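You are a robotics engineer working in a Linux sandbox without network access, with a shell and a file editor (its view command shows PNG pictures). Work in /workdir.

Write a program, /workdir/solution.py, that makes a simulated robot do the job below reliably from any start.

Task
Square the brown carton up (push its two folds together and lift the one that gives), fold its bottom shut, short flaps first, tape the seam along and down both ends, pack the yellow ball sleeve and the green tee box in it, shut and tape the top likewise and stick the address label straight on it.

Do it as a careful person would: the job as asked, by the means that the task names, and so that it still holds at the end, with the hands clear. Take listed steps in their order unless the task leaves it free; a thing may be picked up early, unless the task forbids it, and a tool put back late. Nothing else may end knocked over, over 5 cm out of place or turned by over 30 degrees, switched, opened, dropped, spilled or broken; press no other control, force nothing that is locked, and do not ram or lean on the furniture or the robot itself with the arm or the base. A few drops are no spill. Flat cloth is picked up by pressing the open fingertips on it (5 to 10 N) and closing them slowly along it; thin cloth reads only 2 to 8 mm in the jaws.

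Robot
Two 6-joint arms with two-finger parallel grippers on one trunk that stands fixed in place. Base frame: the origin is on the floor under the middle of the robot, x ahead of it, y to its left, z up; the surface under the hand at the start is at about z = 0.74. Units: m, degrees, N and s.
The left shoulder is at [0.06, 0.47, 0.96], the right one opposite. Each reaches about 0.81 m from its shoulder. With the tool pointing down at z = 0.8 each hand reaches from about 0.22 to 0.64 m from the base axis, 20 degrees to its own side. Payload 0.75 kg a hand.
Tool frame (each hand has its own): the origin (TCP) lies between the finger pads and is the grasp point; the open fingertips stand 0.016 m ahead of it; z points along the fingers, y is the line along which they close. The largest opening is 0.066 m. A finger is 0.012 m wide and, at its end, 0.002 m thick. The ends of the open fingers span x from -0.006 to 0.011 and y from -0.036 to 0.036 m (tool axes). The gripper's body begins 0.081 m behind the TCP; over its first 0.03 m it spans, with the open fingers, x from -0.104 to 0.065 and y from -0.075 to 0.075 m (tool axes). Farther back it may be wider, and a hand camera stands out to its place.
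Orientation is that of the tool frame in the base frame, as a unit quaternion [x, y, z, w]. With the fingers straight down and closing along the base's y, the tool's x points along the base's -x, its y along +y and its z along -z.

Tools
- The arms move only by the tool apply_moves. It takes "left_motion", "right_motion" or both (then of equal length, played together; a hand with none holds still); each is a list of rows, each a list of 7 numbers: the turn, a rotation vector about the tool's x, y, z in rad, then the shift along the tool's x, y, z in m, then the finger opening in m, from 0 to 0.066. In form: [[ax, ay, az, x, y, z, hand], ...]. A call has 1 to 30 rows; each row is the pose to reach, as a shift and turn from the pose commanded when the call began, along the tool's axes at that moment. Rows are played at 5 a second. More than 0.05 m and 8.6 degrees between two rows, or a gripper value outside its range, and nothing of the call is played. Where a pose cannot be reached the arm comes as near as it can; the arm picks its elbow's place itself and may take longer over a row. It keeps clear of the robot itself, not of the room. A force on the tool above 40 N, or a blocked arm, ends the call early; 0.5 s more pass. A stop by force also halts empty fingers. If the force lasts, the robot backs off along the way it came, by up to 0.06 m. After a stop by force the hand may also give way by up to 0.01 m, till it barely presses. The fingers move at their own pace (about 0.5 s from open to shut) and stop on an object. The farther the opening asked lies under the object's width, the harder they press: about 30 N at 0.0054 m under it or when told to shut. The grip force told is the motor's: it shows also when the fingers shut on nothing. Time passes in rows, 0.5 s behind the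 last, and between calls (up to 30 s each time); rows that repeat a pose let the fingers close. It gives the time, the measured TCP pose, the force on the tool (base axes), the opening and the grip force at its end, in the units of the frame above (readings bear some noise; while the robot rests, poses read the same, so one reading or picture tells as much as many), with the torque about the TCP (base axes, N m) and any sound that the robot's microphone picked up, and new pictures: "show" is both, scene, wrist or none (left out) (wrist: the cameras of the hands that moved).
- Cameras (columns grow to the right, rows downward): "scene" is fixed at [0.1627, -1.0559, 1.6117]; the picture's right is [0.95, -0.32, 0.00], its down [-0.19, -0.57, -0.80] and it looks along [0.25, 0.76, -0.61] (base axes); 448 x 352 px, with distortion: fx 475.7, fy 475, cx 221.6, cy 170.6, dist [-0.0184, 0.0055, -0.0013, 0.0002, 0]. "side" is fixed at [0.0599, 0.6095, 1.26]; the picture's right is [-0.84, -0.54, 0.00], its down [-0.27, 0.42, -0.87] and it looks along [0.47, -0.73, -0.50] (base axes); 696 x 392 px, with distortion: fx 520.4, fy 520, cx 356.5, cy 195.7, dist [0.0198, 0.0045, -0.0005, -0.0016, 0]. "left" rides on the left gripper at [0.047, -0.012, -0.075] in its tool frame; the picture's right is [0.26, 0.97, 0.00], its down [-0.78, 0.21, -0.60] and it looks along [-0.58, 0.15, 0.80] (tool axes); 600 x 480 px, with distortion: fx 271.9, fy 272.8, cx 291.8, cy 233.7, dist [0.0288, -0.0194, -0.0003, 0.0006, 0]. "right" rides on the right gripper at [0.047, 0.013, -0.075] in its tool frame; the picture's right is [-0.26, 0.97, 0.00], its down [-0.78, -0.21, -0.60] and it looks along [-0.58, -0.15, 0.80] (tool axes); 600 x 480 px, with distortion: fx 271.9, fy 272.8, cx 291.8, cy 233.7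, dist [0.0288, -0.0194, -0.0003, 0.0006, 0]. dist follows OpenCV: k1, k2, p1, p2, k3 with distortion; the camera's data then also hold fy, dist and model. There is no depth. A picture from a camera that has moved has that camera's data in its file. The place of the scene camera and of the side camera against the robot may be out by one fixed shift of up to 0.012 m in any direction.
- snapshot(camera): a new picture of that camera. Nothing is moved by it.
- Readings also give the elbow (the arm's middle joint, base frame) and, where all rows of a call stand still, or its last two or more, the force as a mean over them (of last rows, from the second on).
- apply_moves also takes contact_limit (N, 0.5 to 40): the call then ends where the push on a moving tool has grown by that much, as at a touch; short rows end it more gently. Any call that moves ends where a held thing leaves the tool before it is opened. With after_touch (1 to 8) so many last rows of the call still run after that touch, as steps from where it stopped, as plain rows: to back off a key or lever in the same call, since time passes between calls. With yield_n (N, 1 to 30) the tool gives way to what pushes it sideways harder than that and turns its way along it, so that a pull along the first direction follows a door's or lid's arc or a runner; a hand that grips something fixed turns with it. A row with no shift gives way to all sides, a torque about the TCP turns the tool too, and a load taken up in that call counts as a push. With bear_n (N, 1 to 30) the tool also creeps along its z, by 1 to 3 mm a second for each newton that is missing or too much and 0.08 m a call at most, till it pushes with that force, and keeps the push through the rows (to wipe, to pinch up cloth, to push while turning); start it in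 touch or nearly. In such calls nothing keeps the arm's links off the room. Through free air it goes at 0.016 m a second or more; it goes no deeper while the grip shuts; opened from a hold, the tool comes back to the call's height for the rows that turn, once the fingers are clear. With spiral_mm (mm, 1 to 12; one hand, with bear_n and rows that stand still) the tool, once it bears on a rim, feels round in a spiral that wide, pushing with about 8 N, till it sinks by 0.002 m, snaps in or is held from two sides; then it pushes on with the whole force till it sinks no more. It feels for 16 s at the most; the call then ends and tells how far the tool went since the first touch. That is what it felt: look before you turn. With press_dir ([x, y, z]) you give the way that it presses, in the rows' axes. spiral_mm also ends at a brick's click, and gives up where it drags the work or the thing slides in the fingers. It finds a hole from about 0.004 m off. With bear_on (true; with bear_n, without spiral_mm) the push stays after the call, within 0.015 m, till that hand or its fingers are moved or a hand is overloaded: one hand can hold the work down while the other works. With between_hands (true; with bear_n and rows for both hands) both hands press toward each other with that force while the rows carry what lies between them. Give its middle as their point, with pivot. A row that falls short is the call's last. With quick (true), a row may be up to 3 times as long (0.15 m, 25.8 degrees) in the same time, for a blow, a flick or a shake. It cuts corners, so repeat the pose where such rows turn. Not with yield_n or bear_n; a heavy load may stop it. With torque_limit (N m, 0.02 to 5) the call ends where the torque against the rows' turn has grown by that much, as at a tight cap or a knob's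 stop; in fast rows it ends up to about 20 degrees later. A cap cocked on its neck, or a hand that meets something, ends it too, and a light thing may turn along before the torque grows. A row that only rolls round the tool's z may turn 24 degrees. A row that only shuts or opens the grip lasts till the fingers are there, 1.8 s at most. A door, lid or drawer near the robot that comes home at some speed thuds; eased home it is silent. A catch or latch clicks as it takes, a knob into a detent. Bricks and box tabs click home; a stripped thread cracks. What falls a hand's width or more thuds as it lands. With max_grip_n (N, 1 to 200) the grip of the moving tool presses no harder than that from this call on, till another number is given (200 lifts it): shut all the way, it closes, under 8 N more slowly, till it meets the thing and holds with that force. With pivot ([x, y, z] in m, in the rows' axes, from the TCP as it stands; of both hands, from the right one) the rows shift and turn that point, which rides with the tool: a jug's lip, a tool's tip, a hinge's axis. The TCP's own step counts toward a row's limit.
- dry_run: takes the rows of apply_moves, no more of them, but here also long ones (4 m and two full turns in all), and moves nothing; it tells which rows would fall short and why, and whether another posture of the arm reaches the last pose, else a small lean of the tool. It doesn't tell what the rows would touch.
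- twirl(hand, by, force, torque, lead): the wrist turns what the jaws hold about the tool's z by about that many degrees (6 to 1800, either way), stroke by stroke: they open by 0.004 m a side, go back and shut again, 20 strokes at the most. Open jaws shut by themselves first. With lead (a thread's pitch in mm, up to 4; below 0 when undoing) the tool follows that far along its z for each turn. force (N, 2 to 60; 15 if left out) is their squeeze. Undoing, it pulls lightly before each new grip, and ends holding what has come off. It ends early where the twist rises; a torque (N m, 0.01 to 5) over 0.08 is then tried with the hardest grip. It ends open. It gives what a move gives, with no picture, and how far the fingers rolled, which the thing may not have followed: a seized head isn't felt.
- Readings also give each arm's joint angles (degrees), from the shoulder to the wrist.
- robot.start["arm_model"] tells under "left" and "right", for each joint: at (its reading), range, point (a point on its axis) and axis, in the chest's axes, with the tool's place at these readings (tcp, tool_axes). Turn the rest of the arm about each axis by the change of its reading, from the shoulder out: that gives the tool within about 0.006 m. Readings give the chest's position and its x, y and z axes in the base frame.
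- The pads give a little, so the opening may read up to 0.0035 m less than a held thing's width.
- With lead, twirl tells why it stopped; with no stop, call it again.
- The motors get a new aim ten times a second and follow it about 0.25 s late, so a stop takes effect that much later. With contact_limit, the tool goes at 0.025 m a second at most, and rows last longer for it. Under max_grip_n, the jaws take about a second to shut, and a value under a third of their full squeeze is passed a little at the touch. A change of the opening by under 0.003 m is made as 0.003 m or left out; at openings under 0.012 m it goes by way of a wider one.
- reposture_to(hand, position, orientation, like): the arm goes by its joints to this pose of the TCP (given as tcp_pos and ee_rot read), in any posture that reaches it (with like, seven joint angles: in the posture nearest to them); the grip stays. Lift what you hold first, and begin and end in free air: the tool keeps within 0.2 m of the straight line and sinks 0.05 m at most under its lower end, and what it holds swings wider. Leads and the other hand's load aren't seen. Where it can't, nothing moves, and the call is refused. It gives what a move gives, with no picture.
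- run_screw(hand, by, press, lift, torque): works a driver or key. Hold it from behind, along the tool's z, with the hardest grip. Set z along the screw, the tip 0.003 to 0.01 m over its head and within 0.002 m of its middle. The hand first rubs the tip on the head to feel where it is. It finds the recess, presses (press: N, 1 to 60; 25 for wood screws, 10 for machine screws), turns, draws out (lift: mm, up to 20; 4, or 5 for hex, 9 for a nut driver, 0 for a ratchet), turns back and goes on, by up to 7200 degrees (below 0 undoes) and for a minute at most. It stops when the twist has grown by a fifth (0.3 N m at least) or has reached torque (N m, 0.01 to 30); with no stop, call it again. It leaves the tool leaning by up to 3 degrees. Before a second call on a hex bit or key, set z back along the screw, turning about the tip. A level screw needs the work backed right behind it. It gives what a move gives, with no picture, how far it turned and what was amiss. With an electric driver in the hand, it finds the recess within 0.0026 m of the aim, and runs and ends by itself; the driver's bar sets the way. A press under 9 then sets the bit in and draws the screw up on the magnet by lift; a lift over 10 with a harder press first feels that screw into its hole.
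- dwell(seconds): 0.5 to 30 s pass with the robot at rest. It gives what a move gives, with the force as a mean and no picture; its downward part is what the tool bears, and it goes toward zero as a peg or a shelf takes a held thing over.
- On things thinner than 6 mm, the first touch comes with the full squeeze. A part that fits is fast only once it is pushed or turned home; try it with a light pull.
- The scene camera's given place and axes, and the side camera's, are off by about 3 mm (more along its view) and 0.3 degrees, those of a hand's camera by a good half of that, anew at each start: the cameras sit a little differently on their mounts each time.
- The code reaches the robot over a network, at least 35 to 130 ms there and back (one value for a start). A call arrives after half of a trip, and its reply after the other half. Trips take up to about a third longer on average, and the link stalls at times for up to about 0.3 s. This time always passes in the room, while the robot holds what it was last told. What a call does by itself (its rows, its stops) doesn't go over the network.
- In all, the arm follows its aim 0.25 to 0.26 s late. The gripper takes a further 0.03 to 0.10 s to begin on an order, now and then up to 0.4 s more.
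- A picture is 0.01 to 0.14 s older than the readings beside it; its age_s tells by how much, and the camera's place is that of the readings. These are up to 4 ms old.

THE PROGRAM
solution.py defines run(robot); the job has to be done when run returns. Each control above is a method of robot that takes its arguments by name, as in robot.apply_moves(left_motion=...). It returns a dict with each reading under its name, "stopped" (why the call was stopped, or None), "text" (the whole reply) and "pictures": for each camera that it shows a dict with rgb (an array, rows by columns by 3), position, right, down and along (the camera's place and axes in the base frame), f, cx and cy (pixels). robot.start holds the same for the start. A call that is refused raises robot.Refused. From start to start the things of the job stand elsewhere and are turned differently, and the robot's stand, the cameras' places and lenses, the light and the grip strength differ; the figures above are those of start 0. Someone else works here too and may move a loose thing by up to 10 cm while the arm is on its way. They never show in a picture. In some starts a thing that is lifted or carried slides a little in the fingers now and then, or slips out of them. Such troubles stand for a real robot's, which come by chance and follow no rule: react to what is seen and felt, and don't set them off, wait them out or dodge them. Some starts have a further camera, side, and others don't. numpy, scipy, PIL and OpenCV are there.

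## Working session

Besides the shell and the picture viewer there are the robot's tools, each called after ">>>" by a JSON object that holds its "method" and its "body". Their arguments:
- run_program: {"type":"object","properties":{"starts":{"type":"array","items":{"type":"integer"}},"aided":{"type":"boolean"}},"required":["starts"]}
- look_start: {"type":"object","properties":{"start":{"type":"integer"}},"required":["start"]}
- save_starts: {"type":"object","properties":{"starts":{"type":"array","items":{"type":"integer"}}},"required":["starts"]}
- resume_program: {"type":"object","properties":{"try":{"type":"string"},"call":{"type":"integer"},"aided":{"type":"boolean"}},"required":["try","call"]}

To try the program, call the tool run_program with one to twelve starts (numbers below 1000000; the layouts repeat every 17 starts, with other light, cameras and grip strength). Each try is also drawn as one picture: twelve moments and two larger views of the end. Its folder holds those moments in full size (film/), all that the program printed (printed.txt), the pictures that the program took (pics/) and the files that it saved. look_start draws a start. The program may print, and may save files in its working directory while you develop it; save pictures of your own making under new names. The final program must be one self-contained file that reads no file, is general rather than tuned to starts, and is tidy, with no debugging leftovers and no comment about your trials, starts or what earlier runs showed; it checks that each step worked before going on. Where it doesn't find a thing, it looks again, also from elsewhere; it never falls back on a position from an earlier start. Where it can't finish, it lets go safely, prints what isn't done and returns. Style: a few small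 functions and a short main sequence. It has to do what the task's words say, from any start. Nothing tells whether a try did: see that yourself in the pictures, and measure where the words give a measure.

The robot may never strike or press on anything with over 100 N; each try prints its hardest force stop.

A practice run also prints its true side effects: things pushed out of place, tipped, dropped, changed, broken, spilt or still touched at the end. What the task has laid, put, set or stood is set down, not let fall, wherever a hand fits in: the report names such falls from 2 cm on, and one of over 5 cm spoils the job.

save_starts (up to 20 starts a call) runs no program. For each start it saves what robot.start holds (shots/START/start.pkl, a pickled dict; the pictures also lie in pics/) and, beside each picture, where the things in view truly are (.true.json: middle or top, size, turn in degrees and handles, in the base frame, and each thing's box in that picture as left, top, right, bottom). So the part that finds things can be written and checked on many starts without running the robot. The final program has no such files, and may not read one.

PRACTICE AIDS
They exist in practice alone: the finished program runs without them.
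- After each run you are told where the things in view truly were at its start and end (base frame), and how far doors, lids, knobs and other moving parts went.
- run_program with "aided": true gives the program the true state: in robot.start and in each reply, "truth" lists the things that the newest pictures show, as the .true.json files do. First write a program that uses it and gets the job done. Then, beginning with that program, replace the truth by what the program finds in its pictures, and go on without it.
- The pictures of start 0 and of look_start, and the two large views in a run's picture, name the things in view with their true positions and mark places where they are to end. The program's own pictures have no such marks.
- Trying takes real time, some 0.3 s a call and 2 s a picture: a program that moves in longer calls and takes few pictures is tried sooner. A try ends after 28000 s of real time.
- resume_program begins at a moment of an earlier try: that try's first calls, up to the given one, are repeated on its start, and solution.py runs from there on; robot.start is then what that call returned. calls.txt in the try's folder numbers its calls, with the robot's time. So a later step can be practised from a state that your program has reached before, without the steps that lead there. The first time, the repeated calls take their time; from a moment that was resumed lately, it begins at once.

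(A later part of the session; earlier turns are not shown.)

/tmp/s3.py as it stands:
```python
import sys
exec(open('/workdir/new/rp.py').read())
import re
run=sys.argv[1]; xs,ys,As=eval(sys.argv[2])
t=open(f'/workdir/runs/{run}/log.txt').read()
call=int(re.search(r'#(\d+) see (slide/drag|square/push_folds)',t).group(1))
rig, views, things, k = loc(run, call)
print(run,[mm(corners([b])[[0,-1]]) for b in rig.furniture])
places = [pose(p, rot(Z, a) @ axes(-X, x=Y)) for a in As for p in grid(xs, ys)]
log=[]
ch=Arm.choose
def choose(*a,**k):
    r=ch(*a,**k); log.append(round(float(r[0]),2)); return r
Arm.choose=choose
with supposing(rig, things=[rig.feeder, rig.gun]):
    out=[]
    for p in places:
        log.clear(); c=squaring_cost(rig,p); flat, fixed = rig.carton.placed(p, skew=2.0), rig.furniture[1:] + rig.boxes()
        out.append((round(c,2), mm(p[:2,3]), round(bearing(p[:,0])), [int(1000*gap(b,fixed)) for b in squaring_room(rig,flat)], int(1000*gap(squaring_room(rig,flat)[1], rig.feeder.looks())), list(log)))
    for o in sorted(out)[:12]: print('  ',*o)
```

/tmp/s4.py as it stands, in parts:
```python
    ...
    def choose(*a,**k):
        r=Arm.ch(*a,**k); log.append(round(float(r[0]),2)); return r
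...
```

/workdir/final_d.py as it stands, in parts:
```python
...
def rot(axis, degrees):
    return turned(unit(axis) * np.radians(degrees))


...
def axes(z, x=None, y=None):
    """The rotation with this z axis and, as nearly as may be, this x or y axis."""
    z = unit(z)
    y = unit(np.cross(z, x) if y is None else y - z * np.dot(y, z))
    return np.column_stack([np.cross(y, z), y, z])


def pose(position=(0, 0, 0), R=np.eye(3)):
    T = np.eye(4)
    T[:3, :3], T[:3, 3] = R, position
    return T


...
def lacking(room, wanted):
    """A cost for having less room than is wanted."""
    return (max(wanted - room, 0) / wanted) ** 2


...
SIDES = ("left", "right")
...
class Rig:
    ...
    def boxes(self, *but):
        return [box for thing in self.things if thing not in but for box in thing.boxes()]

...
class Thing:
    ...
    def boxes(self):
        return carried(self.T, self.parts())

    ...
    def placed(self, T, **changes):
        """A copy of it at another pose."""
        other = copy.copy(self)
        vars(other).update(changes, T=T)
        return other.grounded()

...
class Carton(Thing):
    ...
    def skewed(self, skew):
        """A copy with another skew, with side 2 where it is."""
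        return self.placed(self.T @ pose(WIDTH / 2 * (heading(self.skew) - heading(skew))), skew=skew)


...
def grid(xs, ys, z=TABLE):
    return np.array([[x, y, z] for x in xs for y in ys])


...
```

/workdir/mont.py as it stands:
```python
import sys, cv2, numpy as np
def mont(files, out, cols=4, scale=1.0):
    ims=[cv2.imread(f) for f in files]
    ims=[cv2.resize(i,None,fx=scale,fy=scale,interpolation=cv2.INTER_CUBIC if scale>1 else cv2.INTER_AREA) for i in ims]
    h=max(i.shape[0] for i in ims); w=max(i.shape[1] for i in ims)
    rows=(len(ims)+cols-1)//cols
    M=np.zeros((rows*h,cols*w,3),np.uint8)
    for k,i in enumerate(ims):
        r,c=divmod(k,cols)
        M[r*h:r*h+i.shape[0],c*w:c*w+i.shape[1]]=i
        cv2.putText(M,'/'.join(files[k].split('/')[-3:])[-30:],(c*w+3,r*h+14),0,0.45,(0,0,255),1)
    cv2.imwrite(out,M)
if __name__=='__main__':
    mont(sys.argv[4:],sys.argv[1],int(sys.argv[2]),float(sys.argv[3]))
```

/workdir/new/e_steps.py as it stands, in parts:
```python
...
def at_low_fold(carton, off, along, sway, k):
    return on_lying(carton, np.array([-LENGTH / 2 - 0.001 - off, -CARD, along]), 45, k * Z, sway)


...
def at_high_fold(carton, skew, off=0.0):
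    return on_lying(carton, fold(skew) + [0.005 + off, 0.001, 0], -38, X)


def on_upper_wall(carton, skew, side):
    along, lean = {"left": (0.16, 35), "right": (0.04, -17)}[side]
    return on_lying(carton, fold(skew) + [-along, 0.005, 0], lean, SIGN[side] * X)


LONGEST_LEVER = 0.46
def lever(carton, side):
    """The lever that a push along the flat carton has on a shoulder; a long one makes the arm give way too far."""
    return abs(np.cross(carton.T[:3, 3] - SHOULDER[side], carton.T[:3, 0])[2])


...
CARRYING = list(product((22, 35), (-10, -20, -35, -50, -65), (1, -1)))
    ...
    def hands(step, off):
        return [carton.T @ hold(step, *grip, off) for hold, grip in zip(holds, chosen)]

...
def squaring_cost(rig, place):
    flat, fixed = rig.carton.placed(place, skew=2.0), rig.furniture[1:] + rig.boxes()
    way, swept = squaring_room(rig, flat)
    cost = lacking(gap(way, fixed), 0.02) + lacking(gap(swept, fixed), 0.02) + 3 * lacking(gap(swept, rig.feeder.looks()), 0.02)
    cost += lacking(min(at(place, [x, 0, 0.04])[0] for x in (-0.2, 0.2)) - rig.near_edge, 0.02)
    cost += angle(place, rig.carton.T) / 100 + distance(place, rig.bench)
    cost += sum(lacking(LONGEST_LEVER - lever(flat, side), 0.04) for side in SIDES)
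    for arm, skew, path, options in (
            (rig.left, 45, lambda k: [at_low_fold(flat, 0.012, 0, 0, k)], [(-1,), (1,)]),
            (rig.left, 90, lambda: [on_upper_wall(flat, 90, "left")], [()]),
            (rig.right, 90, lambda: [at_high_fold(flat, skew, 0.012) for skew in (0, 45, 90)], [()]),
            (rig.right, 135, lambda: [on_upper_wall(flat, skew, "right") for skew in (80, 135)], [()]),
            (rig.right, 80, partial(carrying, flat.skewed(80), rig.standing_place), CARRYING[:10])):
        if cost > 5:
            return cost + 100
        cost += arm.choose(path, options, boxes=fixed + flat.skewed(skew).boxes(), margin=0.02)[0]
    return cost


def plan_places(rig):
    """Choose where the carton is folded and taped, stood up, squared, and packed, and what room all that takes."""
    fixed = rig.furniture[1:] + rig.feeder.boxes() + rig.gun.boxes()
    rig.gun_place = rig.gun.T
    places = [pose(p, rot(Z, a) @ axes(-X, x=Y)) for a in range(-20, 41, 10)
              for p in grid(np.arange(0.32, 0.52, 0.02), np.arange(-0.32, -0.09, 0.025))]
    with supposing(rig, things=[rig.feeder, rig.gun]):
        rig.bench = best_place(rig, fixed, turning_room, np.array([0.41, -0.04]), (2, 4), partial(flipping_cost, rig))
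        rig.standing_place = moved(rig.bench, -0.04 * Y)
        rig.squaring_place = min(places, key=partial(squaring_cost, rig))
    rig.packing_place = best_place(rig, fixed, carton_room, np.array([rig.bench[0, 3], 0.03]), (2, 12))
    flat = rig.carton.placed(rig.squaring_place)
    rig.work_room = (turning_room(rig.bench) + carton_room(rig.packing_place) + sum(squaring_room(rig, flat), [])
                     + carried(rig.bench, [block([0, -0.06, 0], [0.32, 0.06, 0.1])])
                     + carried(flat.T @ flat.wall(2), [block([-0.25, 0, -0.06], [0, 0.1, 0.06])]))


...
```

```bash
cd /workdir; ls runs/144_start192 runs/144_start192/film; cat runs/144_start192/printed.txt | head -30; wc -l runs/144_start192/calls.txt; ls runs/144_start192/pics | wc -l; ls runs/144_start192/pics | grep png | tr '\n' ' '
```

```text
runs/144_start192:
calls.txt
film
film.png
pics
printed.txt
solution.py

runs/144_start192/film:
00_0s.png
01_34s.png
02_57s.png
03_92s.png
04_153s.png
05_201s.png
06_230s.png
07_265s.png
08_340s.png
09_401s.png
10_443s.png
11_486s.png
Beginning a step anew, as the right hand found nothing to press on.
Beginning a step anew, as the right hand has no room for its work.
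Beginning a step anew, as the right hand has no room for its work.
Beginning a step anew, as the right hand has no room for its work.
Beginning a step anew, as the right hand has no room for its work.
Beginning a step anew, as the right hand has no room for its work.
Stopped: the right hand has no room for its work. Not done: square the carton, stand it up, shut its bottom, tape its bottom, turn it over, pack it, shut its top, tape its top, stick the label on.
356 runs/144_start192/calls.txt
208
000_left.png 000_right.png 000_scene.png 000_side.png 006_left.png 009_left.png 014_left.png 019_left.png 025_left.png 028_left.png 032_left.png 038_left.png 043_left.png 050_left.png 056_left.png 063_right.png 067_right.png 072_right.png 075_right.png 079_right.png 083_right.png 087_right.png 094_right.png 100_right.png 107_right.png 115_right.png 120_scene.png 122_right.png 124_left.png 126_side.png 131_scene.png 132_right.png 133_left.png 134_side.png 148_scene.png 149_left.png 153_scene.png 154_left.png 155_side.png 168_scene.png 169_left.png 170_side.png 175_scene.png 176_right.png 177_left.png 178_side.png 183_scene.png 184_left.png 185_side.png 194_scene.png 195_left.png 196_side.png 199_scene.png 200_left.png 201_side.png 206_scene.png 207_left.png 208_side.png 217_scene.png 218_left.png 219_side.png 222_scene.png 223_left.png 224_side.png 229_scene.png 230_right.png 231_left.png 232_side.png 258_scene.png 259_right.png 260_left.png 261_side.png 280_scene.png 281_right.png 282_left.png 283_side.png 288_scene.png 289_right.png 290_left.png 291_side.png 297_scene.png 298_right.png 299_left.png 300_side.png 313_scene.png 314_right.png 315_left.png 316_side.png 329_scene.png 330_right.png 331_left.png 332_side.png 344_scene.png 345_right.png 346_left.png 347_side.png 359_scene.png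 360_right.png 361_left.png 362_side.png 376_scene.png 377_right.png 378_left.png 379_side.png 
```

```bash
cd /workdir/new; grep -n "^def overbend" -A60 e_steps.py; grep -n "^def on_upper_wall" -A20 e_steps.py; grep -n "def choose" -A30 c_motion.py
```

```text
207:def overbend(rig, carton):
208-    """While the left hand keeps the walls up, the right one takes over and bends them on, for they spring back."""
209-    left, right = rig.arms
210-
211-    def top(side, skew=None):
212-        return on_upper_wall(carton, skew or carton.skew, side)
213-
214-    left.begin(lambda: from_above(top("left")), work=carton, width=OPEN)
215-    if carton.skew < 75:
216-        raise Failed("the fold did not give")
217-    left.press(-10 * Z, top("left"))
218-    right.push = np.zeros(3)
219-    right.move(moved(right.aim, 0.015 * Z), moved(top("right"), 0.015 * Z), step=0.008)
220-    offset = right.press(-10 * Z, top("right"))
221-    left.lift_off()
222-    left.watch(carton, 100)
223-    for skew in (100, 110, 120, 130, 134):
224-        right.push = carton.T[:3, 0] - np.interp(skew, (100, 120), (10, 3)) * Z
225-        right.move(moved(top("right", skew), offset), step=0.01)
226-    right.push = np.zeros(3)
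227-    right.move(*[moved(top("right", skew), offset) for skew in range(130, 75, -5)], step=0.01)
228-    carton.become(carton.skewed(80))
229-    right.lift_off()
230-
231-
232-def over_edge(x, lean, k):
233-    """The tool's pose in a flap's frame, with the jaws over the flap's end."""
234-    return tool(np.array([x, -CARD / 2, FLAP - 0.028]), rot(Y, lean) @ -Z, y=k * Y)
235-
236-
237-def carrying(carton, place, pitch, lean, k):
238-    """The path of the hand that takes the lying carton by its topmost flap and sets it down at a place."""
239-    goal, hold = carton.placed(place).T, carton.crease(3) @ over_edge(0, lean, k)
240-    taken, halfway = swung(hold, rot(X, pitch)), blend(carton.T, goal, 0.4)
241-    halfway[2, 3] = TABLE + 0.19
242-    down = moved(goal, 0.001 * Z) @ (hold if goal[2, 2] > 0.9 else taken)
243-    way = [carton.T @ taken, halfway @ hold, moved(goal, 0.045 * Z) @ hold, down]
244-    return [backed(way[0], 0.06), *way, backed(down, 0.06)]
245-
246-
247-CARRYING = list(product((22, 35), (-10, -20, -35, -50, -65), (1, -1)))
248-
249-
250-def carry(rig, carton, place):
251-    arm, path = rig.right, partial(carrying, carton, place)
252-    rig.left.watch(carton.placed(rig.bench), 100)
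253-    _, taken, *rest, _ = path(*arm.begin(path, CARRYING, carton, 0.04, margin=0.02,
254-                                         dislike=lambda pitch, lean, k: pitch / 30 + abs(lean + 20) / 100))
255-    arm.grasp(taken, 22, 0.001, 0.02)
256-    arm.take(carton)
257-    arm.move(*rest, step=0.012)
258-    arm.leave(place)
259-    arm.let_go(0.05)
260-
261-
262-def awkward(rig, carton):
263-    """Whether the half open carton is much harder to square where it lies than at its place."""
264-    with supposing(rig, things=[thing for thing in rig.things if thing is not carton]):
265-        return squaring_cost(rig, carton.skewed(2.0).T) > squaring_cost(rig, rig.squaring_place) + 1.5
266-
267-
157:def on_upper_wall(carton, skew, side):
158-    along, lean = {"left": (0.16, 35), "right": (0.04, -17)}[side]
159-    return on_lying(carton, fold(skew) + [-along, 0.005, 0], lean, SIGN[side] * X)
160-
161-
162-LONGEST_LEVER = 0.46
163-
164-
165-def lever(carton, side):
166-    """The lever that a push along the flat carton has on a shoulder; a long one makes the arm give way too far."""
167-    return abs(np.cross(carton.T[:3, 3] - SHOULDER[side], carton.T[:3, 0])[2])
168-
169-
170-def push_folds(rig, carton):
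171-    """Push the two folds together and lift the one that gives, till the walls stand upright."""
172-    left, right = rig.arms
173-    first = carton.skew if carton.skew > 5 else 0
174-
175-    def tips(skew, off=0.0, up=0.0):
176-        return moved(at_low_fold(carton, off, *spot), low + up * Z), moved(at_high_fold(carton, skew, off), high + up * Z)
177-
202:    def choose(self, path, options=((),), work=None, boxes=None, dislike=None, margin=0.012):
203-        """The option whose path(*option) is easiest and clearest: its cost, itself and its first joint angles.
204-
205-        The hand keeps clear of the boxes; the fingers and what they hold keep clear of all things but the `work`."""
206-        boxes, others, best = boxes or self.obstacles(), self.rig.boxes(work, self.held), (np.inf, None, None)
207-        ways = [(cost + 0.05 * travelled(self.goal, qs[0]) + (dislike(*option) if dislike else 0), option, qs)
208-                for option in options for cost, qs in self.chain.postures(path(*option))]
209-        for cost, option, qs in sorted(ways, key=lambda way: way[0]):
210-            if cost >= best[0]:
211-                break
212-            room = min(gap([box for q in qs for box in self.body(q)], boxes),
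213-                       gap([box for q in qs for box in self.front(q)], others))
214-            cost += 2 * lacking(room, margin)
215-            if self.load and cost < best[0] and (self.flips(qs[0]) or not self.passage(qs[0])(self.goal, qs[0])):
216-                cost += 0.6
217-            if cost < best[0] and room > -0.012:
218-                best = cost, option, qs[0]
219-        return best
220-
221-    def begin(self, path, options=((),), work=None, width=None, look=True, **rules):
222-        """Go to the start of the best path and give its option; choose anew if the work is seen to be elsewhere."""
223-        options = list(options)
224-        if width is not None and width != self.grip:
225-            self.jaws(width)
226-        for _ in range(4):
227-            _, option, q = self.choose(path, options, work, **rules)
228-            if option is None:
229-                raise Failed(f"the {self.side} hand has no room for its work")
230-            self.travel(q)
231-            if not (work and look):
232-                return option
```

View /workdir/runs/144_start192/film.png

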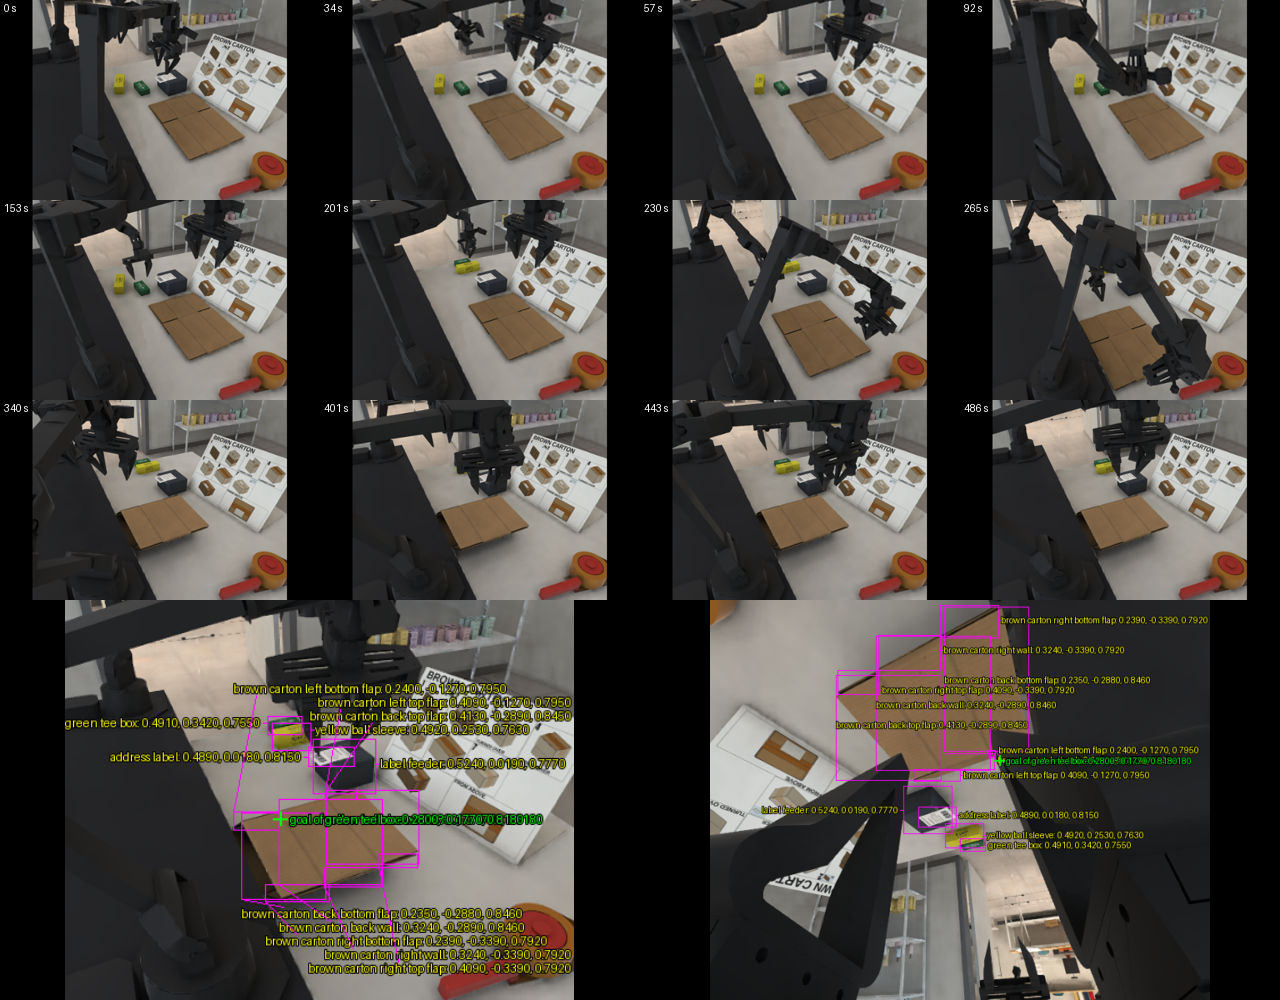

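```bash
cd /workdir/new; time python3 /tmp/s3.py 138_start141 "np.arange(0.33,0.385,0.01),np.arange(-0.27,-0.18,0.025),(0,10,20)"
```

```text
138_start141 ['[0 -2000 0 2000 2000 740]', '[-300 -600 0 190 600 830]', '[658 -415 743 771 47 1027]']
   4.83 [350 -245] 100 [15, -7] 6 [0.21, 0.04, 0.19, 0.1, 0.82]
   5.47 [340 -245] 100 [8, -16] 14 [0.23, 0.04, 0.22, 0.1, 0.75]
   105.02 [340 -220] 100 [4, -16] 10 [0.16]
   105.04 [380 -270] 110 [19, -16] 20 [1.38]
   105.09 [350 -220] 100 [4, -7] 2 [0.16]
   105.52 [360 -270] 90 [25, -8] 0 []
   105.6 [370 -270] 110 [22, -25] 29 []
   105.72 [380 -245] 110 [3, -16] 12 [0.92]
   105.73 [350 -270] 100 [18, -7] 10 [0.28, 0.04, 2.62]
   105.73 [370 -245] 110 [12, -25] 21 []
   105.92 [360 -245] 100 [12, -3] -3 []
   106.47 [380 -220] 110 [-2, -16] 5 []
real	0m5.066s
user	0m5.010s
sys	0m0.105s
```

```bash
cd /workdir; R=runs/144_start192/pics; python3 mont.py v/m.png 4 0.75 $R/258_scene.png $R/259_right.png $R/260_left.png $R/261_side.png $R/280_scene.png $R/281_right.png $R/282_left.png $R/283_side.png $R/288_scene.png $R/289_right.png $R/290_left.png $R/291_side.png; sed -n 225,285p runs/144_start192/calls.txt | cut -c1-160
```

```text
225 295.1 s apply_moves
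226 297.0 s apply_moves
227 298.4 s apply_moves
228 299.8 s reposture_to
229 301.4 s reposture_to
230 302.5 s dwell
231 302.5 s snapshot
232 302.6 s snapshot
233 302.6 s snapshot
234 302.7 s snapshot
235 304.4 s apply_moves
236 307.6 s apply_moves
237 308.6 s apply_moves
238 310.9 s apply_moves
239 312.3 s apply_moves
240 313.4 s apply_moves
241 314.6 s apply_moves
242 315.6 s apply_moves
243 316.7 s apply_moves
244 317.7 s apply_moves
245 318.6 s apply_moves
246 320.0 s apply_moves
247 320.9 s apply_moves
248 322.4 s apply_moves
249 324.0 s reposture_to
250 325.5 s reposture_to
251 326.5 s dwell
252 326.7 s snapshot
253 326.8 s snapshot
254 326.9 s snapshot
255 326.9 s snapshot
256 336.4 s reposture_to
257 337.6 s reposture_to
258 339.2 s reposture_to
259 340.2 s dwell
260 340.3 s snapshot
261 340.4 s snapshot
262 340.4 s snapshot
263 340.5 s snapshot
264 349.7 s reposture_to
265 351.2 s reposture_to
266 352.8 s reposture_to
267 354.3 s reposture_to
268 355.3 s dwell
269 355.4 s snapshot
270 355.4 s snapshot
271 355.5 s snapshot
272 355.6 s snapshot
273 366.4 s reposture_to
274 367.6 s reposture_to
275 369.5 s reposture_to
276 370.7 s apply_moves
277 371.7 s apply_moves
278 373.3 s apply_moves
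279 374.2 s apply_moves
280 375.6 s apply_moves
281 377.0 s reposture_to
282 378.1 s reposture_to
283 379.2 s dwell
284 379.2 s snapshot
285 379.3 s snapshot
```

View /workdir/v/m.png

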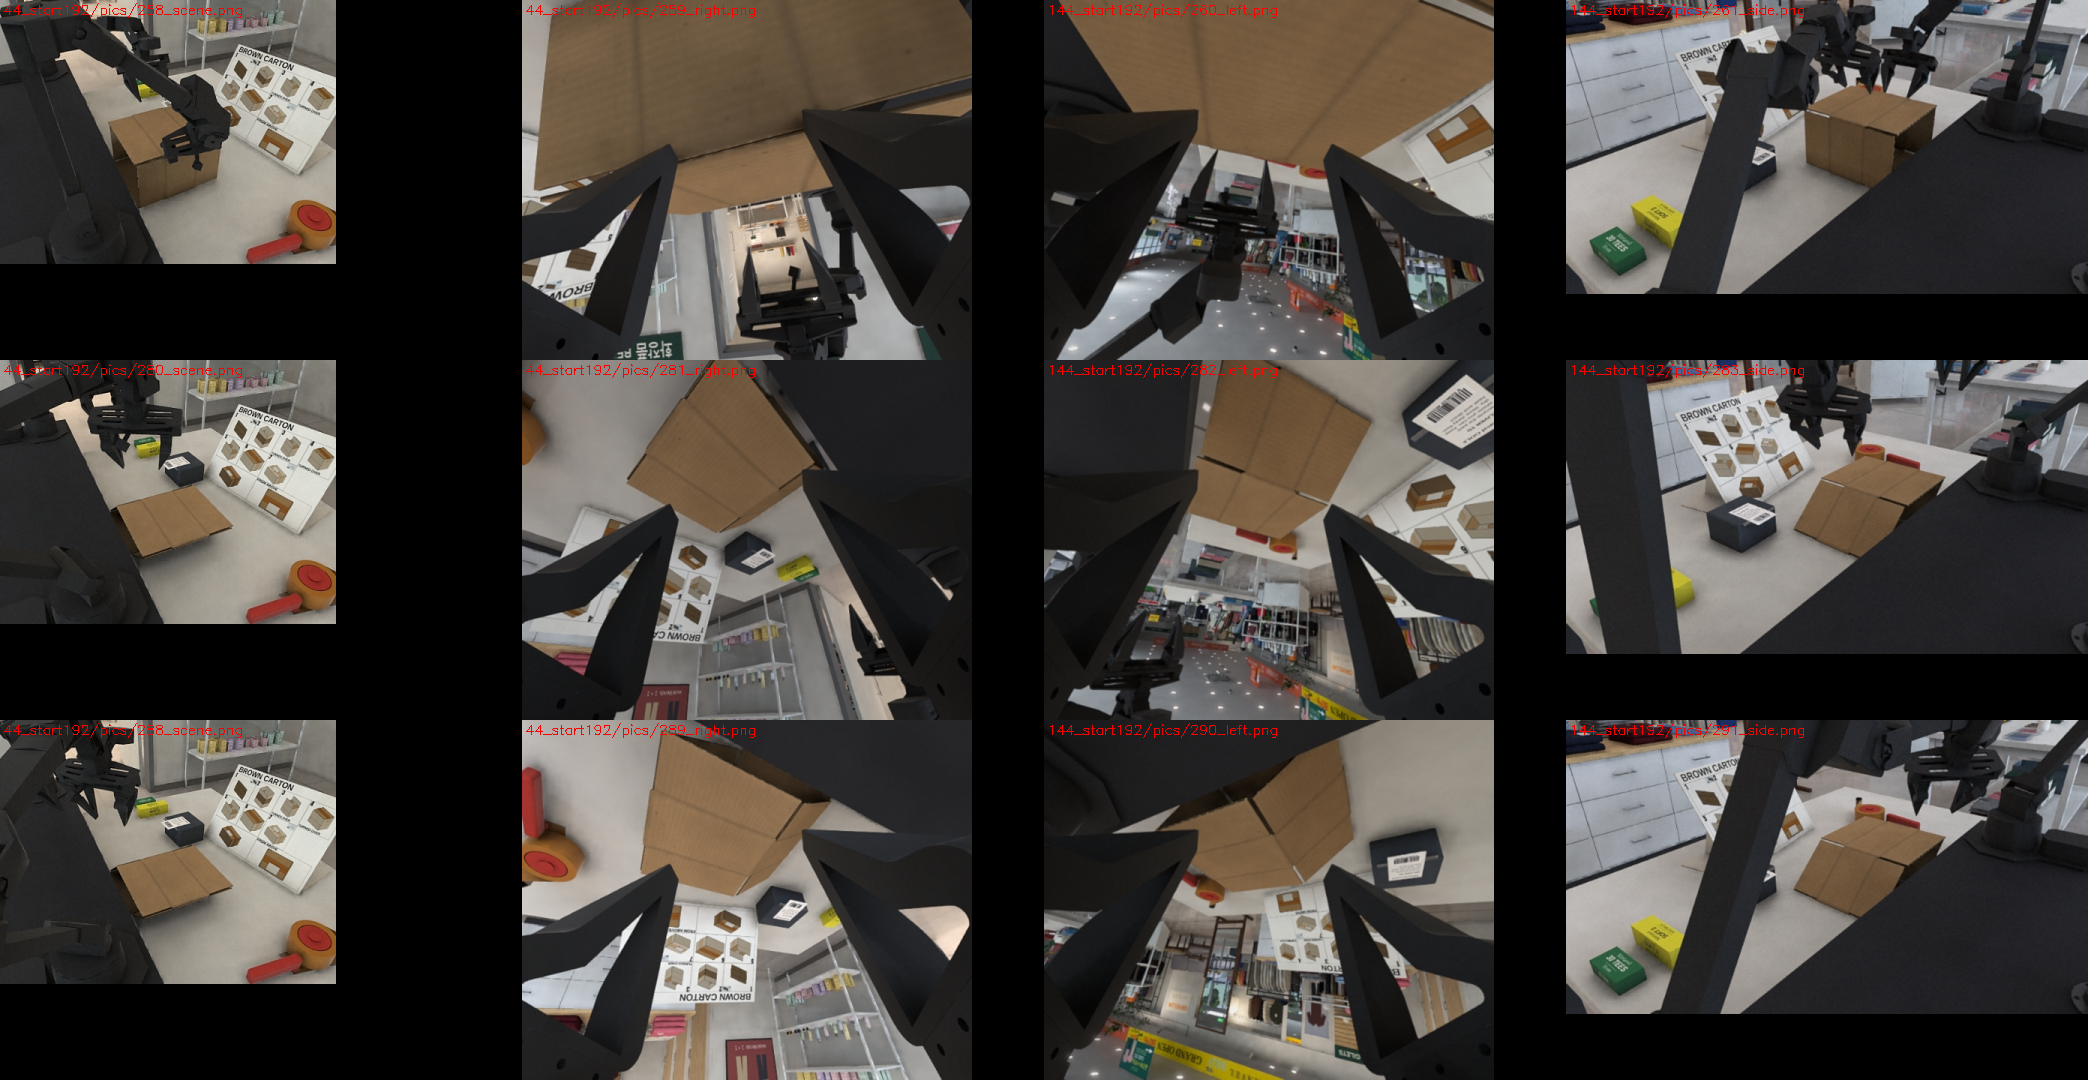

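```bash
cd /workdir/new; grep -n "^def best_place" -A25 e_steps.py; grep -n "^def lacking" -A6 *.py; grep -n "^def grid" -A6 *.py; grep -n "squaring_cost\|squaring_place" *.py; sed -n 60,156p e_steps.py; sed -n 262,310p e_steps.py
```

```text
1003:def best_place(rig, fixed, room, wish, weights, labour=lambda place: 0):
1004-    """The place near the wished one where the standing carton has its room(place), stays on the table and is easy to work on."""
1005-    def cost(place):
1006-        return (lacking(gap(room(place), fixed), 0.025) + lacking(place[0, 3] - rig.near_edge - 0.07, 0.035)
1007-                + np.abs(place[:2, 3] - wish) @ weights)
1008-
1009-    places = [standing(*wish + shift[:2]) for shift in grid(np.arange(-0.12, 0.1, 0.01), np.arange(-0.1, 0.04, 0.01))]
1010-    return min(sorted(places, key=cost)[:36], key=lambda place: cost(place) + labour(place))
1011-
1012-
1013-def flipping_cost(rig, place):
1014-    """What it takes to turn the carton over here, also if it should stand a little farther out."""
1015-    carton = rig.carton.placed(moved(place, 0.006 * X), skew=90.0, upper=np.full(4, 90.0))
1016-    return squeezing_cost(rig, *flipping(carton, moved(place, 0.006 * X)))
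1017-
1018-
1019-def squaring_room(rig, flat):
1020-    """What the flat carton sweeps on its way to where it lies, and what it sweeps as it is squared there."""
1021-    way = [pose(blend(rig.carton.T, flat.T, drawn)[:3, 3], blend(rig.carton.T, flat.T, swung_by)[:3, :3])
1022-           for drawn, swung_by in ((0.3, 0), (0.6, 0.3), (1, 0.5))]
1023-    return ([box for T in way for box in flat.placed(T).boxes()],
1024-            [box for skew in (flat.skew, *range(30, 136, 15)) for box in flat.skewed(skew).boxes()])
1025-
1026-
1027-def squaring_cost(rig, place):
1028-    flat, fixed = rig.carton.placed(place, skew=2.0), rig.furniture[1:] + rig.boxes()
a_geom.py:154:def lacking(room, wanted):
a_geom.py-155-    """A cost for having less room than is wanted."""
a_geom.py-156-    return (max(wanted - room, 0) / wanted) ** 2
a_geom.py-157-
a_geom.py-158-
a_geom.py-159-def first_hit(boxes, origin, rays):
a_geom.py-160-    """How far along each ray the nearest of the boxes lies; inf where there is none."""
d_things.py:235:def grid(xs, ys, z=TABLE):
d_things.py-236-    return np.array([[x, y, z] for x in xs for y in ys])
d_things.py-237-
d_things.py-238-
d_things.py-239-def survey(rig):
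d_things.py-240-    """Views from all round, each with the joint readings at which it was taken."""
d_things.py-241-    def shot(camera):
e_steps.py:265:        return squaring_cost(rig, carton.skewed(2.0).T) > squaring_cost(rig, rig.squaring_place) + 1.5
e_steps.py:271:        slide(rig, carton, rig.squaring_place, rig.right)
e_steps.py:273:        carry(rig, carton, carton.placed(moved(rig.squaring_place, 0.02 * X), skew=2.0).skewed(carton.skew).T)
e_steps.py:1027:def squaring_cost(rig, place):
e_steps.py:1055:        rig.squaring_place = min(places, key=partial(squaring_cost, rig))
e_steps.py:1057:    flat = rig.carton.placed(rig.squaring_place)
h.py:199:            if H.job == 0: print("places", mm(rig.bench[:2, 3]), mm(rig.packing_place[:2, 3]), mm(rig.squaring_place[:2, 3]), "%.0f" % bearing(rig.squaring_place[:3, 0]), *["%s %.0f" % (mm(t.T[:2, 3]), bearing(t.T[:3, 0])) for t in (rig.sleeve, rig.tees)])
t16.py:5:    rig=rig_of(k); plan_places(rig); flat=rig.carton.placed(rig.squaring_place)
t16.py:7:    with supposing(rig, things=[rig.feeder, rig.gun]): c=squaring_cost(rig,fixed,rig.squaring_place)
t16.py:8:    print(k, 'edge %.3f'%rig.near_edge, mm(rig.squaring_place[:2,3]), '%.0f'%bearing(rig.squaring_place[:3,0]), 'from', mm(rig.carton.T[:2,3]), '%.0f'%bearing(rig.carton.T[:3,0]), ['%.3f'%lever(flat,s) for s in SIDES], 'cost %.2f'%c, flush=True)
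x1.py:4:    print("goal", mm(rig.squaring_place[:3, 3]), bearing(rig.squaring_place[:, 0]))
x1.py:8:            slide(rig, rig.carton, moved(swung(rig.squaring_place, rot(Z, a)), y * Y), rig.right)
        seek(rig, thing, arms or rig.arms)
        for arm in arms or rig.arms:
            arm.watch(rig.carton)
    return step(rig, thing, *more)


def dragging(thing, goal, x, z, lean, toward):
    """The path of a hand whose fingertips press on a thing's top, over the spot x, z, and draw it to a pose."""
    tip = np.r_[at(thing.T, [x, 0, z])[:2], corners(thing.looks())[:, 2].max()]
    T = tool(tip, tilt(heading(toward), lean), x=-heading(toward))
    return from_above(T, goal @ inv(thing.T) @ T)


def touches(x, zs=(0,)):
    return list(product([x], zs, (0, 15, 30), range(-180, 180, 45)))


def drag(rig, thing, goal, spots, width):
    """Draw a thing toward a pose, with each of the hands on the best of its spots.

    The fingertips of a single hand draw best apart and side by side; those of two hands turn it best shut, at its corners.
    Chance has a say in the choice, so that fingertips that slip are set on another way the next time."""
    def dislike(_, z, lean, toward):
        in_line = (width > 0) * abs(heading(toward + 90) @ (goal - thing.T)[:3, 3])
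        return lean / 60 + 3 * in_line - 5 * abs(z) + RANDOM.uniform(0, 0.2)

    path, ends = partial(dragging, thing, goal), []
    for arm, option in [(arm, arm.begin(path, spots[arm], thing, width, dislike=dislike)) for arm in spots]:
        _, start, end = path(*option)
        ends.append(moved(end, arm.press(-7 * Z, start)))
        arm.push = arm.push + 3 * (end - start)[:3, 3] / max(distance(start, end), 0.02)
    rig.together(ends, arms=spots, step=0.01)
    thing.T = goal
    for arm in spots:
        arm.lift_off()


def brushing(rig, start, end):
    """A cost for how close the carton comes to other things on its way between two poses."""
    way = [box for s in np.linspace(0.2, 1, 5) for box in rig.carton.placed(blend(start, end, s)).boxes()]
    return lacking(gap(way, rig.furniture[1:] + rig.boxes(rig.carton)), 0.025)


def next_stop(rig, start, goal):
    """Where to draw the carton next on its way to a pose, round what is in the way."""
    direct = blend(start, goal, 0.1 / max(distance(start, goal), 0.1))
    stops = [pose(start[:3, 3] + rot(Z, a) @ (direct - start)[:3, 3], direct[:3, :3]) for a in range(-60, 61, 15)]
    return min(stops, key=lambda stop: distance(stop, goal) / 0.05 + max(brushing(rig, start, stop), brushing(rig, goal, goal)))


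def slide(rig, carton, goal, hand):
    """Bring the carton to a pose. One hand only draws it along; it takes both to turn it, as it lies flat."""
    def over_table(x):
        return touches(x, [z for z in (-0.11, -0.04, 0.04, 0.08, 0.11)
                           if min(at(T, [x, 0, z])[0] for T in (carton.T, stop)) > rig.near_edge + 0.015])

    goal = carton.placed(goal).T
    for slack in np.geomspace(1, 3, 8):
        askew, away = angle(carton.T, goal) > 3 * slack, distance(carton.T, goal) > 0.01 * slack
        stop = next_stop(rig, carton.T, goal)
        ends = {arm: over_table(-0.165 * SIGN[arm.side]) for arm in rig.arms}
        if carton.skew < 10 and (askew or away) and all(
                arm.choose(partial(dragging, carton, stop), ends[arm], carton)[0] < 1 for arm in ends):
            drag(rig, carton, stop, ends, 0)
        elif away:
            hand.other.watch(carton)
            stop = next_stop(rig, carton.T, pose(goal[:3, 3], carton.T[:3, :3]))
            drag(rig, carton, stop, {hand: touches(0)}, OPEN)
        else:
            return
        rig.locate(carton, reach=(0.05, 0.05, 0.4))
    raise Failed("the carton does not slide into place")


# ---------------------------------------------------------------- squaring the carton

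def fold(skew):
    """Where the fold that gives is, in the frame of the wall that lies on the table."""
    return LENGTH / 2 * X + WIDTH * heading(skew)


def on_lying(carton, tip, lean, x, sway=0.0):
    """A tool pose given in the frame of the wall that lies on the table: x toward the fold that gives, y up."""
    return carton.T @ carton.wall(2) @ pose(tip, rot(Y, sway)) @ tool(np.zeros(3), rot(Z, lean) @ -Y, x=x)


def at_low_fold(carton, off, along, sway, k):
    return on_lying(carton, np.array([-LENGTH / 2 - 0.001 - off, -CARD, along]), 45, k * Z, sway)


LOW_FOLD = list(product((0, -0.015, 0.015), (0, -20, 20), (-1, 1)))


def at_high_fold(carton, skew, off=0.0):
    return on_lying(carton, fold(skew) + [0.005 + off, 0.001, 0], -38, X)


def awkward(rig, carton):
    """Whether the half open carton is much harder to square where it lies than at its place."""
    with supposing(rig, things=[thing for thing in rig.things if thing is not carton]):
        return squaring_cost(rig, carton.skewed(2.0).T) > squaring_cost(rig, rig.squaring_place) + 1.5


def square(rig, carton):
    carton.spread = SLIDING if carton.skew < 10 else RACKING
    if carton.skew < 10:
        slide(rig, carton, rig.squaring_place, rig.right)
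    elif awkward(rig, carton):
        carry(rig, carton, carton.placed(moved(rig.squaring_place, 0.02 * X), skew=2.0).skewed(carton.skew).T)
    push_folds(rig, carton)
    overbend(rig, carton)
    rig.locate(carton)
    if carton.skew < 65:
        raise Failed("the carton fell flat again")


def stand_up(rig, carton):
    if carton.T[2, 2] < 0.9:
        if carton.skew < 65:
            square(rig, carton)
        carry(rig, carton, rig.standing_place)
    carton.spread = FLAPPING


# ---------------------------------------------------------------- folding the flaps

def beside(rig, arm, side):
    """What the hand has to keep clear of while it works on a flap."""
    return arm.obstacles(rig.carton) + carried(rig.carton.T, rig.carton.parts(but=side))


def take_flap(arm, T):
    arm.grasp(T, 22, 0.001, 0.012)


def hold(rig, carton, arm, place):
    """Take the near long flap and slide the carton to a place.

    Once the carton has a floor, and so cannot tip or rack, the flap is also leant out of the short flaps' way."""
    def path(lean, k):
        hand = over_edge(0.07 * SIGN[arm.side], lean * SIGN[arm.side], k)
        there = carton.placed(place).flap(2, -6 if carton.lower.any() else None)
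        return [backed(carton.flap(2) @ hand, 0.06), carton.flap(2) @ hand, there @ hand]

    option = arm.begin(path, product((15, 30, 45, 60), (1, -1)), carton, 0.035, dislike=lambda lean, k: ((lean - 35) / 60) ** 2)
    _, start, end = path(*option)
```

```bash
cd /workdir/new; cat > /tmp/e.py <<'EOF'
import sys
sys.path.insert(0,'/workdir/new'); from sub import *
sub('e_steps.py', '''def squaring_cost(rig, place):
    flat, fixed = rig.carton.placed(place, skew=2.0), rig.furniture[1:] + rig.boxes()
''', '''def crowding(rig, place):
    """A cost for the room that is lacking to square the carton at a place, and for how far that is."""
    flat, fixed = rig.carton.placed(place, skew=2.0), rig.furniture[1:] + rig.boxes()
''')
sub('e_steps.py', '''    cost += sum(lacking(LONGEST_LEVER - lever(flat, side), 0.04) for side in SIDES)
    for arm, skew, path, options in (
            (rig.left, 45, lambda k: [at_low_fold(flat, 0.012, 0, 0, k)], [(-1,), (1,)]),
            (rig.left, 90, lambda: [on_upper_wall(flat, 90, "left")], [()]),
            (rig.right, 90, lambda: [at_high_fold(flat, skew, 0.012) for skew in (0, 45, 90)], [()]),
            (rig.right, 135, lambda: [on_upper_wall(flat, skew, "right") for skew in (80, 135)], [()]),
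            (rig.right, 80, partial(carrying, flat.skewed(80), rig.standing_place), CARRYING[:10])):
        if cost > 5:
            return cost + 100
        cost += arm.choose(path, options, boxes=fixed + flat.skewed(skew).boxes(), margin=0.02)[0]
    return cost
''', '''    return cost + sum(lacking(LONGEST_LEVER - lever(flat, side), 0.04) for side in SIDES)


def squaring_cost(rig, place):
    """What it takes to square the carton at a place: the room for it and the work of the hands."""
    flat, fixed = rig.carton.placed(place, skew=2.0), rig.furniture[1:] + rig.boxes()
    works = ((rig.left, 45, lambda k: [at_low_fold(flat, 0.012, 0, 0, k)], [(-1,), (1,)]),
             (rig.left, 90, lambda: [on_upper_wall(flat, 90, "left")], [()]),
             (rig.right, 90, lambda: [at_high_fold(flat, skew, 0.012) for skew in (0, 45, 90)], [()]),
             (rig.right, 135, lambda: [on_upper_wall(flat, skew, "right") for skew in (80, 135)], [()]),
             (rig.right, 80, partial(carrying, flat.skewed(80), rig.standing_place), CARRYING[:10]))
    return crowding(rig, place) + sum(arm.choose(path, options, boxes=fixed + flat.skewed(skew).boxes(), margin=0.02)[0]
                                      for arm, skew, path, options in works)


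def squaring_place(rig):
    places = [pose(p, rot(Z, a) @ axes(-X, x=Y)) for a in range(-20, 41, 10)
              for p in grid(np.arange(0.32, 0.51, 0.01), np.arange(-0.32, -0.09, 0.025))]
    ranked = sorted((crowding(rig, place), k) for k, place in enumerate(places))
    best = np.inf, ranked[0][1]
    for least, k in ranked[:100]:
        if least < best[0]:
            best = min(best, (squaring_cost(rig, places[k]), k), key=lambda choice: choice[0])
    return places[best[1]]
''')
sub('e_steps.py', '''    places = [pose(p, rot(Z, a) @ axes(-X, x=Y)) for a in range(-20, 41, 10)
              for p in grid(np.arange(0.32, 0.52, 0.02), np.arange(-0.32, -0.09, 0.025))]
    with supposing''', '''    with supposing''')
sub('e_steps.py', 'min(places, key=partial(squaring_cost, rig))', 'squaring_place(rig)')
EOF
python3 /tmp/e.py; cat rp.py | head -60; ls ../runs | grep -E "^(13[2-9])" | tr '\n' ' '; for d in ../runs/13[2-9]*; do test -f $d/log.txt && grep -q "see slide/drag\|see square/push_folds" $d/log.txt && echo -n "$(basename $d):$(( $(basename $d | sed 's/.*start//' | sed 's/[^0-9].*//') % 17 )) "; done
```

```text
"""Replay helpers: loc(run, call) gives the rig before that locate and its views."""
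import glob, pickle, os, json, builtins
os.makedirs('/tmp/rp', exist_ok=True); os.chdir('/tmp/rp')
for f in sorted(glob.glob('/workdir/new/[a-f]_*.py')) + ['/workdir/new/h.py']: exec(compile(open(f).read(), f, 'exec'))
print = builtins.print
def rundir(run): return glob.glob(f'/workdir/runs/{run}*')[0]
def pic_of(d, call):
    """The picture that call number `call` returned."""
    calls = [l.split() for l in open(d + '/calls.txt')]; snaps = [int(c[0]) for c in calls if c[-1] == 'snapshot']
    fs = sorted([f for f in glob.glob(d + '/pics/*.png') if '/000_' not in f], key=lambda f: int(os.path.basename(f).split('_')[0]))
    return fs[snaps.index(call) - len(snaps)]
def loc(run, call):
    d = rundir(run); c, snaps, blob, truth, last = next(l for l in pickle.load(open(d + '/locs.pkl', 'rb')) if l[0] == call)
    objs, (things, k) = restore(blob); rig = objs['rig']; rig.note(last); H.truth, H.calls, H.rig = truth, c, rig
    return rig, [shot(rig, pic_of(d, s)) for s in snaps if s <= call], things, k
def shot(rig, f):
    cam = next(c for c in rig.cameras if f.endswith('_' + c.name + '.png'))
    if cam.arm:
        j = json.load(open(f[:-3] + 'json')); T = pose(j['position'], axes(j['along'], x=j['right'])) @ inv(cam.mount)
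        q = min(cam.arm.nominal.solutions(T), key=lambda q: np.abs(q - cam.arm.q).sum(), default=cam.arm.q)
        if np.abs(q - cam.arm.q).max() > 0.1: rig.last = dict(rig.last, **{cam.name + '_joint angles': np.insert(np.degrees(q), 2, 0)})
    return rig.view(cam).develop({'rgb': cv2.imread(f)[..., ::-1].copy()})
def draw(views, things, others=(), out='/workdir/v/a.png', scale=1.0, cols=2):
    ims = []
    for v in views:
        im = v.rgb.copy(); im[v.free == 0] //= 2
        for t in things:
            hiding = list(others) + [b for o in things if o is not t for b in o.boxes()]
            owner, local, px, out_ = outline(v, t, hiding)
            if len(owner):
                found, clear = seek_edges(v, t.colour, px, out_, 3); good = clear & (np.abs(((found - px) * out_).sum(1)) < 2.5)
                for p, g in zip(px, good): cv2.circle(im, tuple(np.int32(p)), 1, (0, 255, 0) if g else (255, 0, 255), -1)
        im = cv2.resize(im, None, fx=scale, fy=scale); pad = np.zeros((int(480 * scale), int(700 * scale), 3), np.uint8); pad[:im.shape[0], :im.shape[1]] = im; ims.append(pad)
    ims += [0 * ims[0]] * (-len(ims) % cols)
    cv2.imwrite(out, np.vstack([np.hstack(ims[k:k + cols]) for k in range(0, len(ims), cols)])[..., ::-1])
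132_start104 133_start120 134_start121 134_start122 134_start123 134_start124 134_start125 134_start126 134_start127 134_start128 134_start133 134_start134 134_start135 134_start136 135_start129 135_start130 135_start131 135_start132 135_start137 136_start136 137_start136 138_start137 138_start138 138_start139 138_start140 138_start141 138_start142 138_start143 138_start152 139_start142 134_start121:2 134_start122:3 134_start123:4 134_start124:5 134_start125:6 134_start126:7 134_start127:8 134_start128:9 134_start133:14 134_start134:15 134_start135:16 134_start136:0 138_start137:1 138_start138:2 138_start139:3 138_start140:4 138_start141:5 138_start142:6 138_start143:7 138_start152:16 
```

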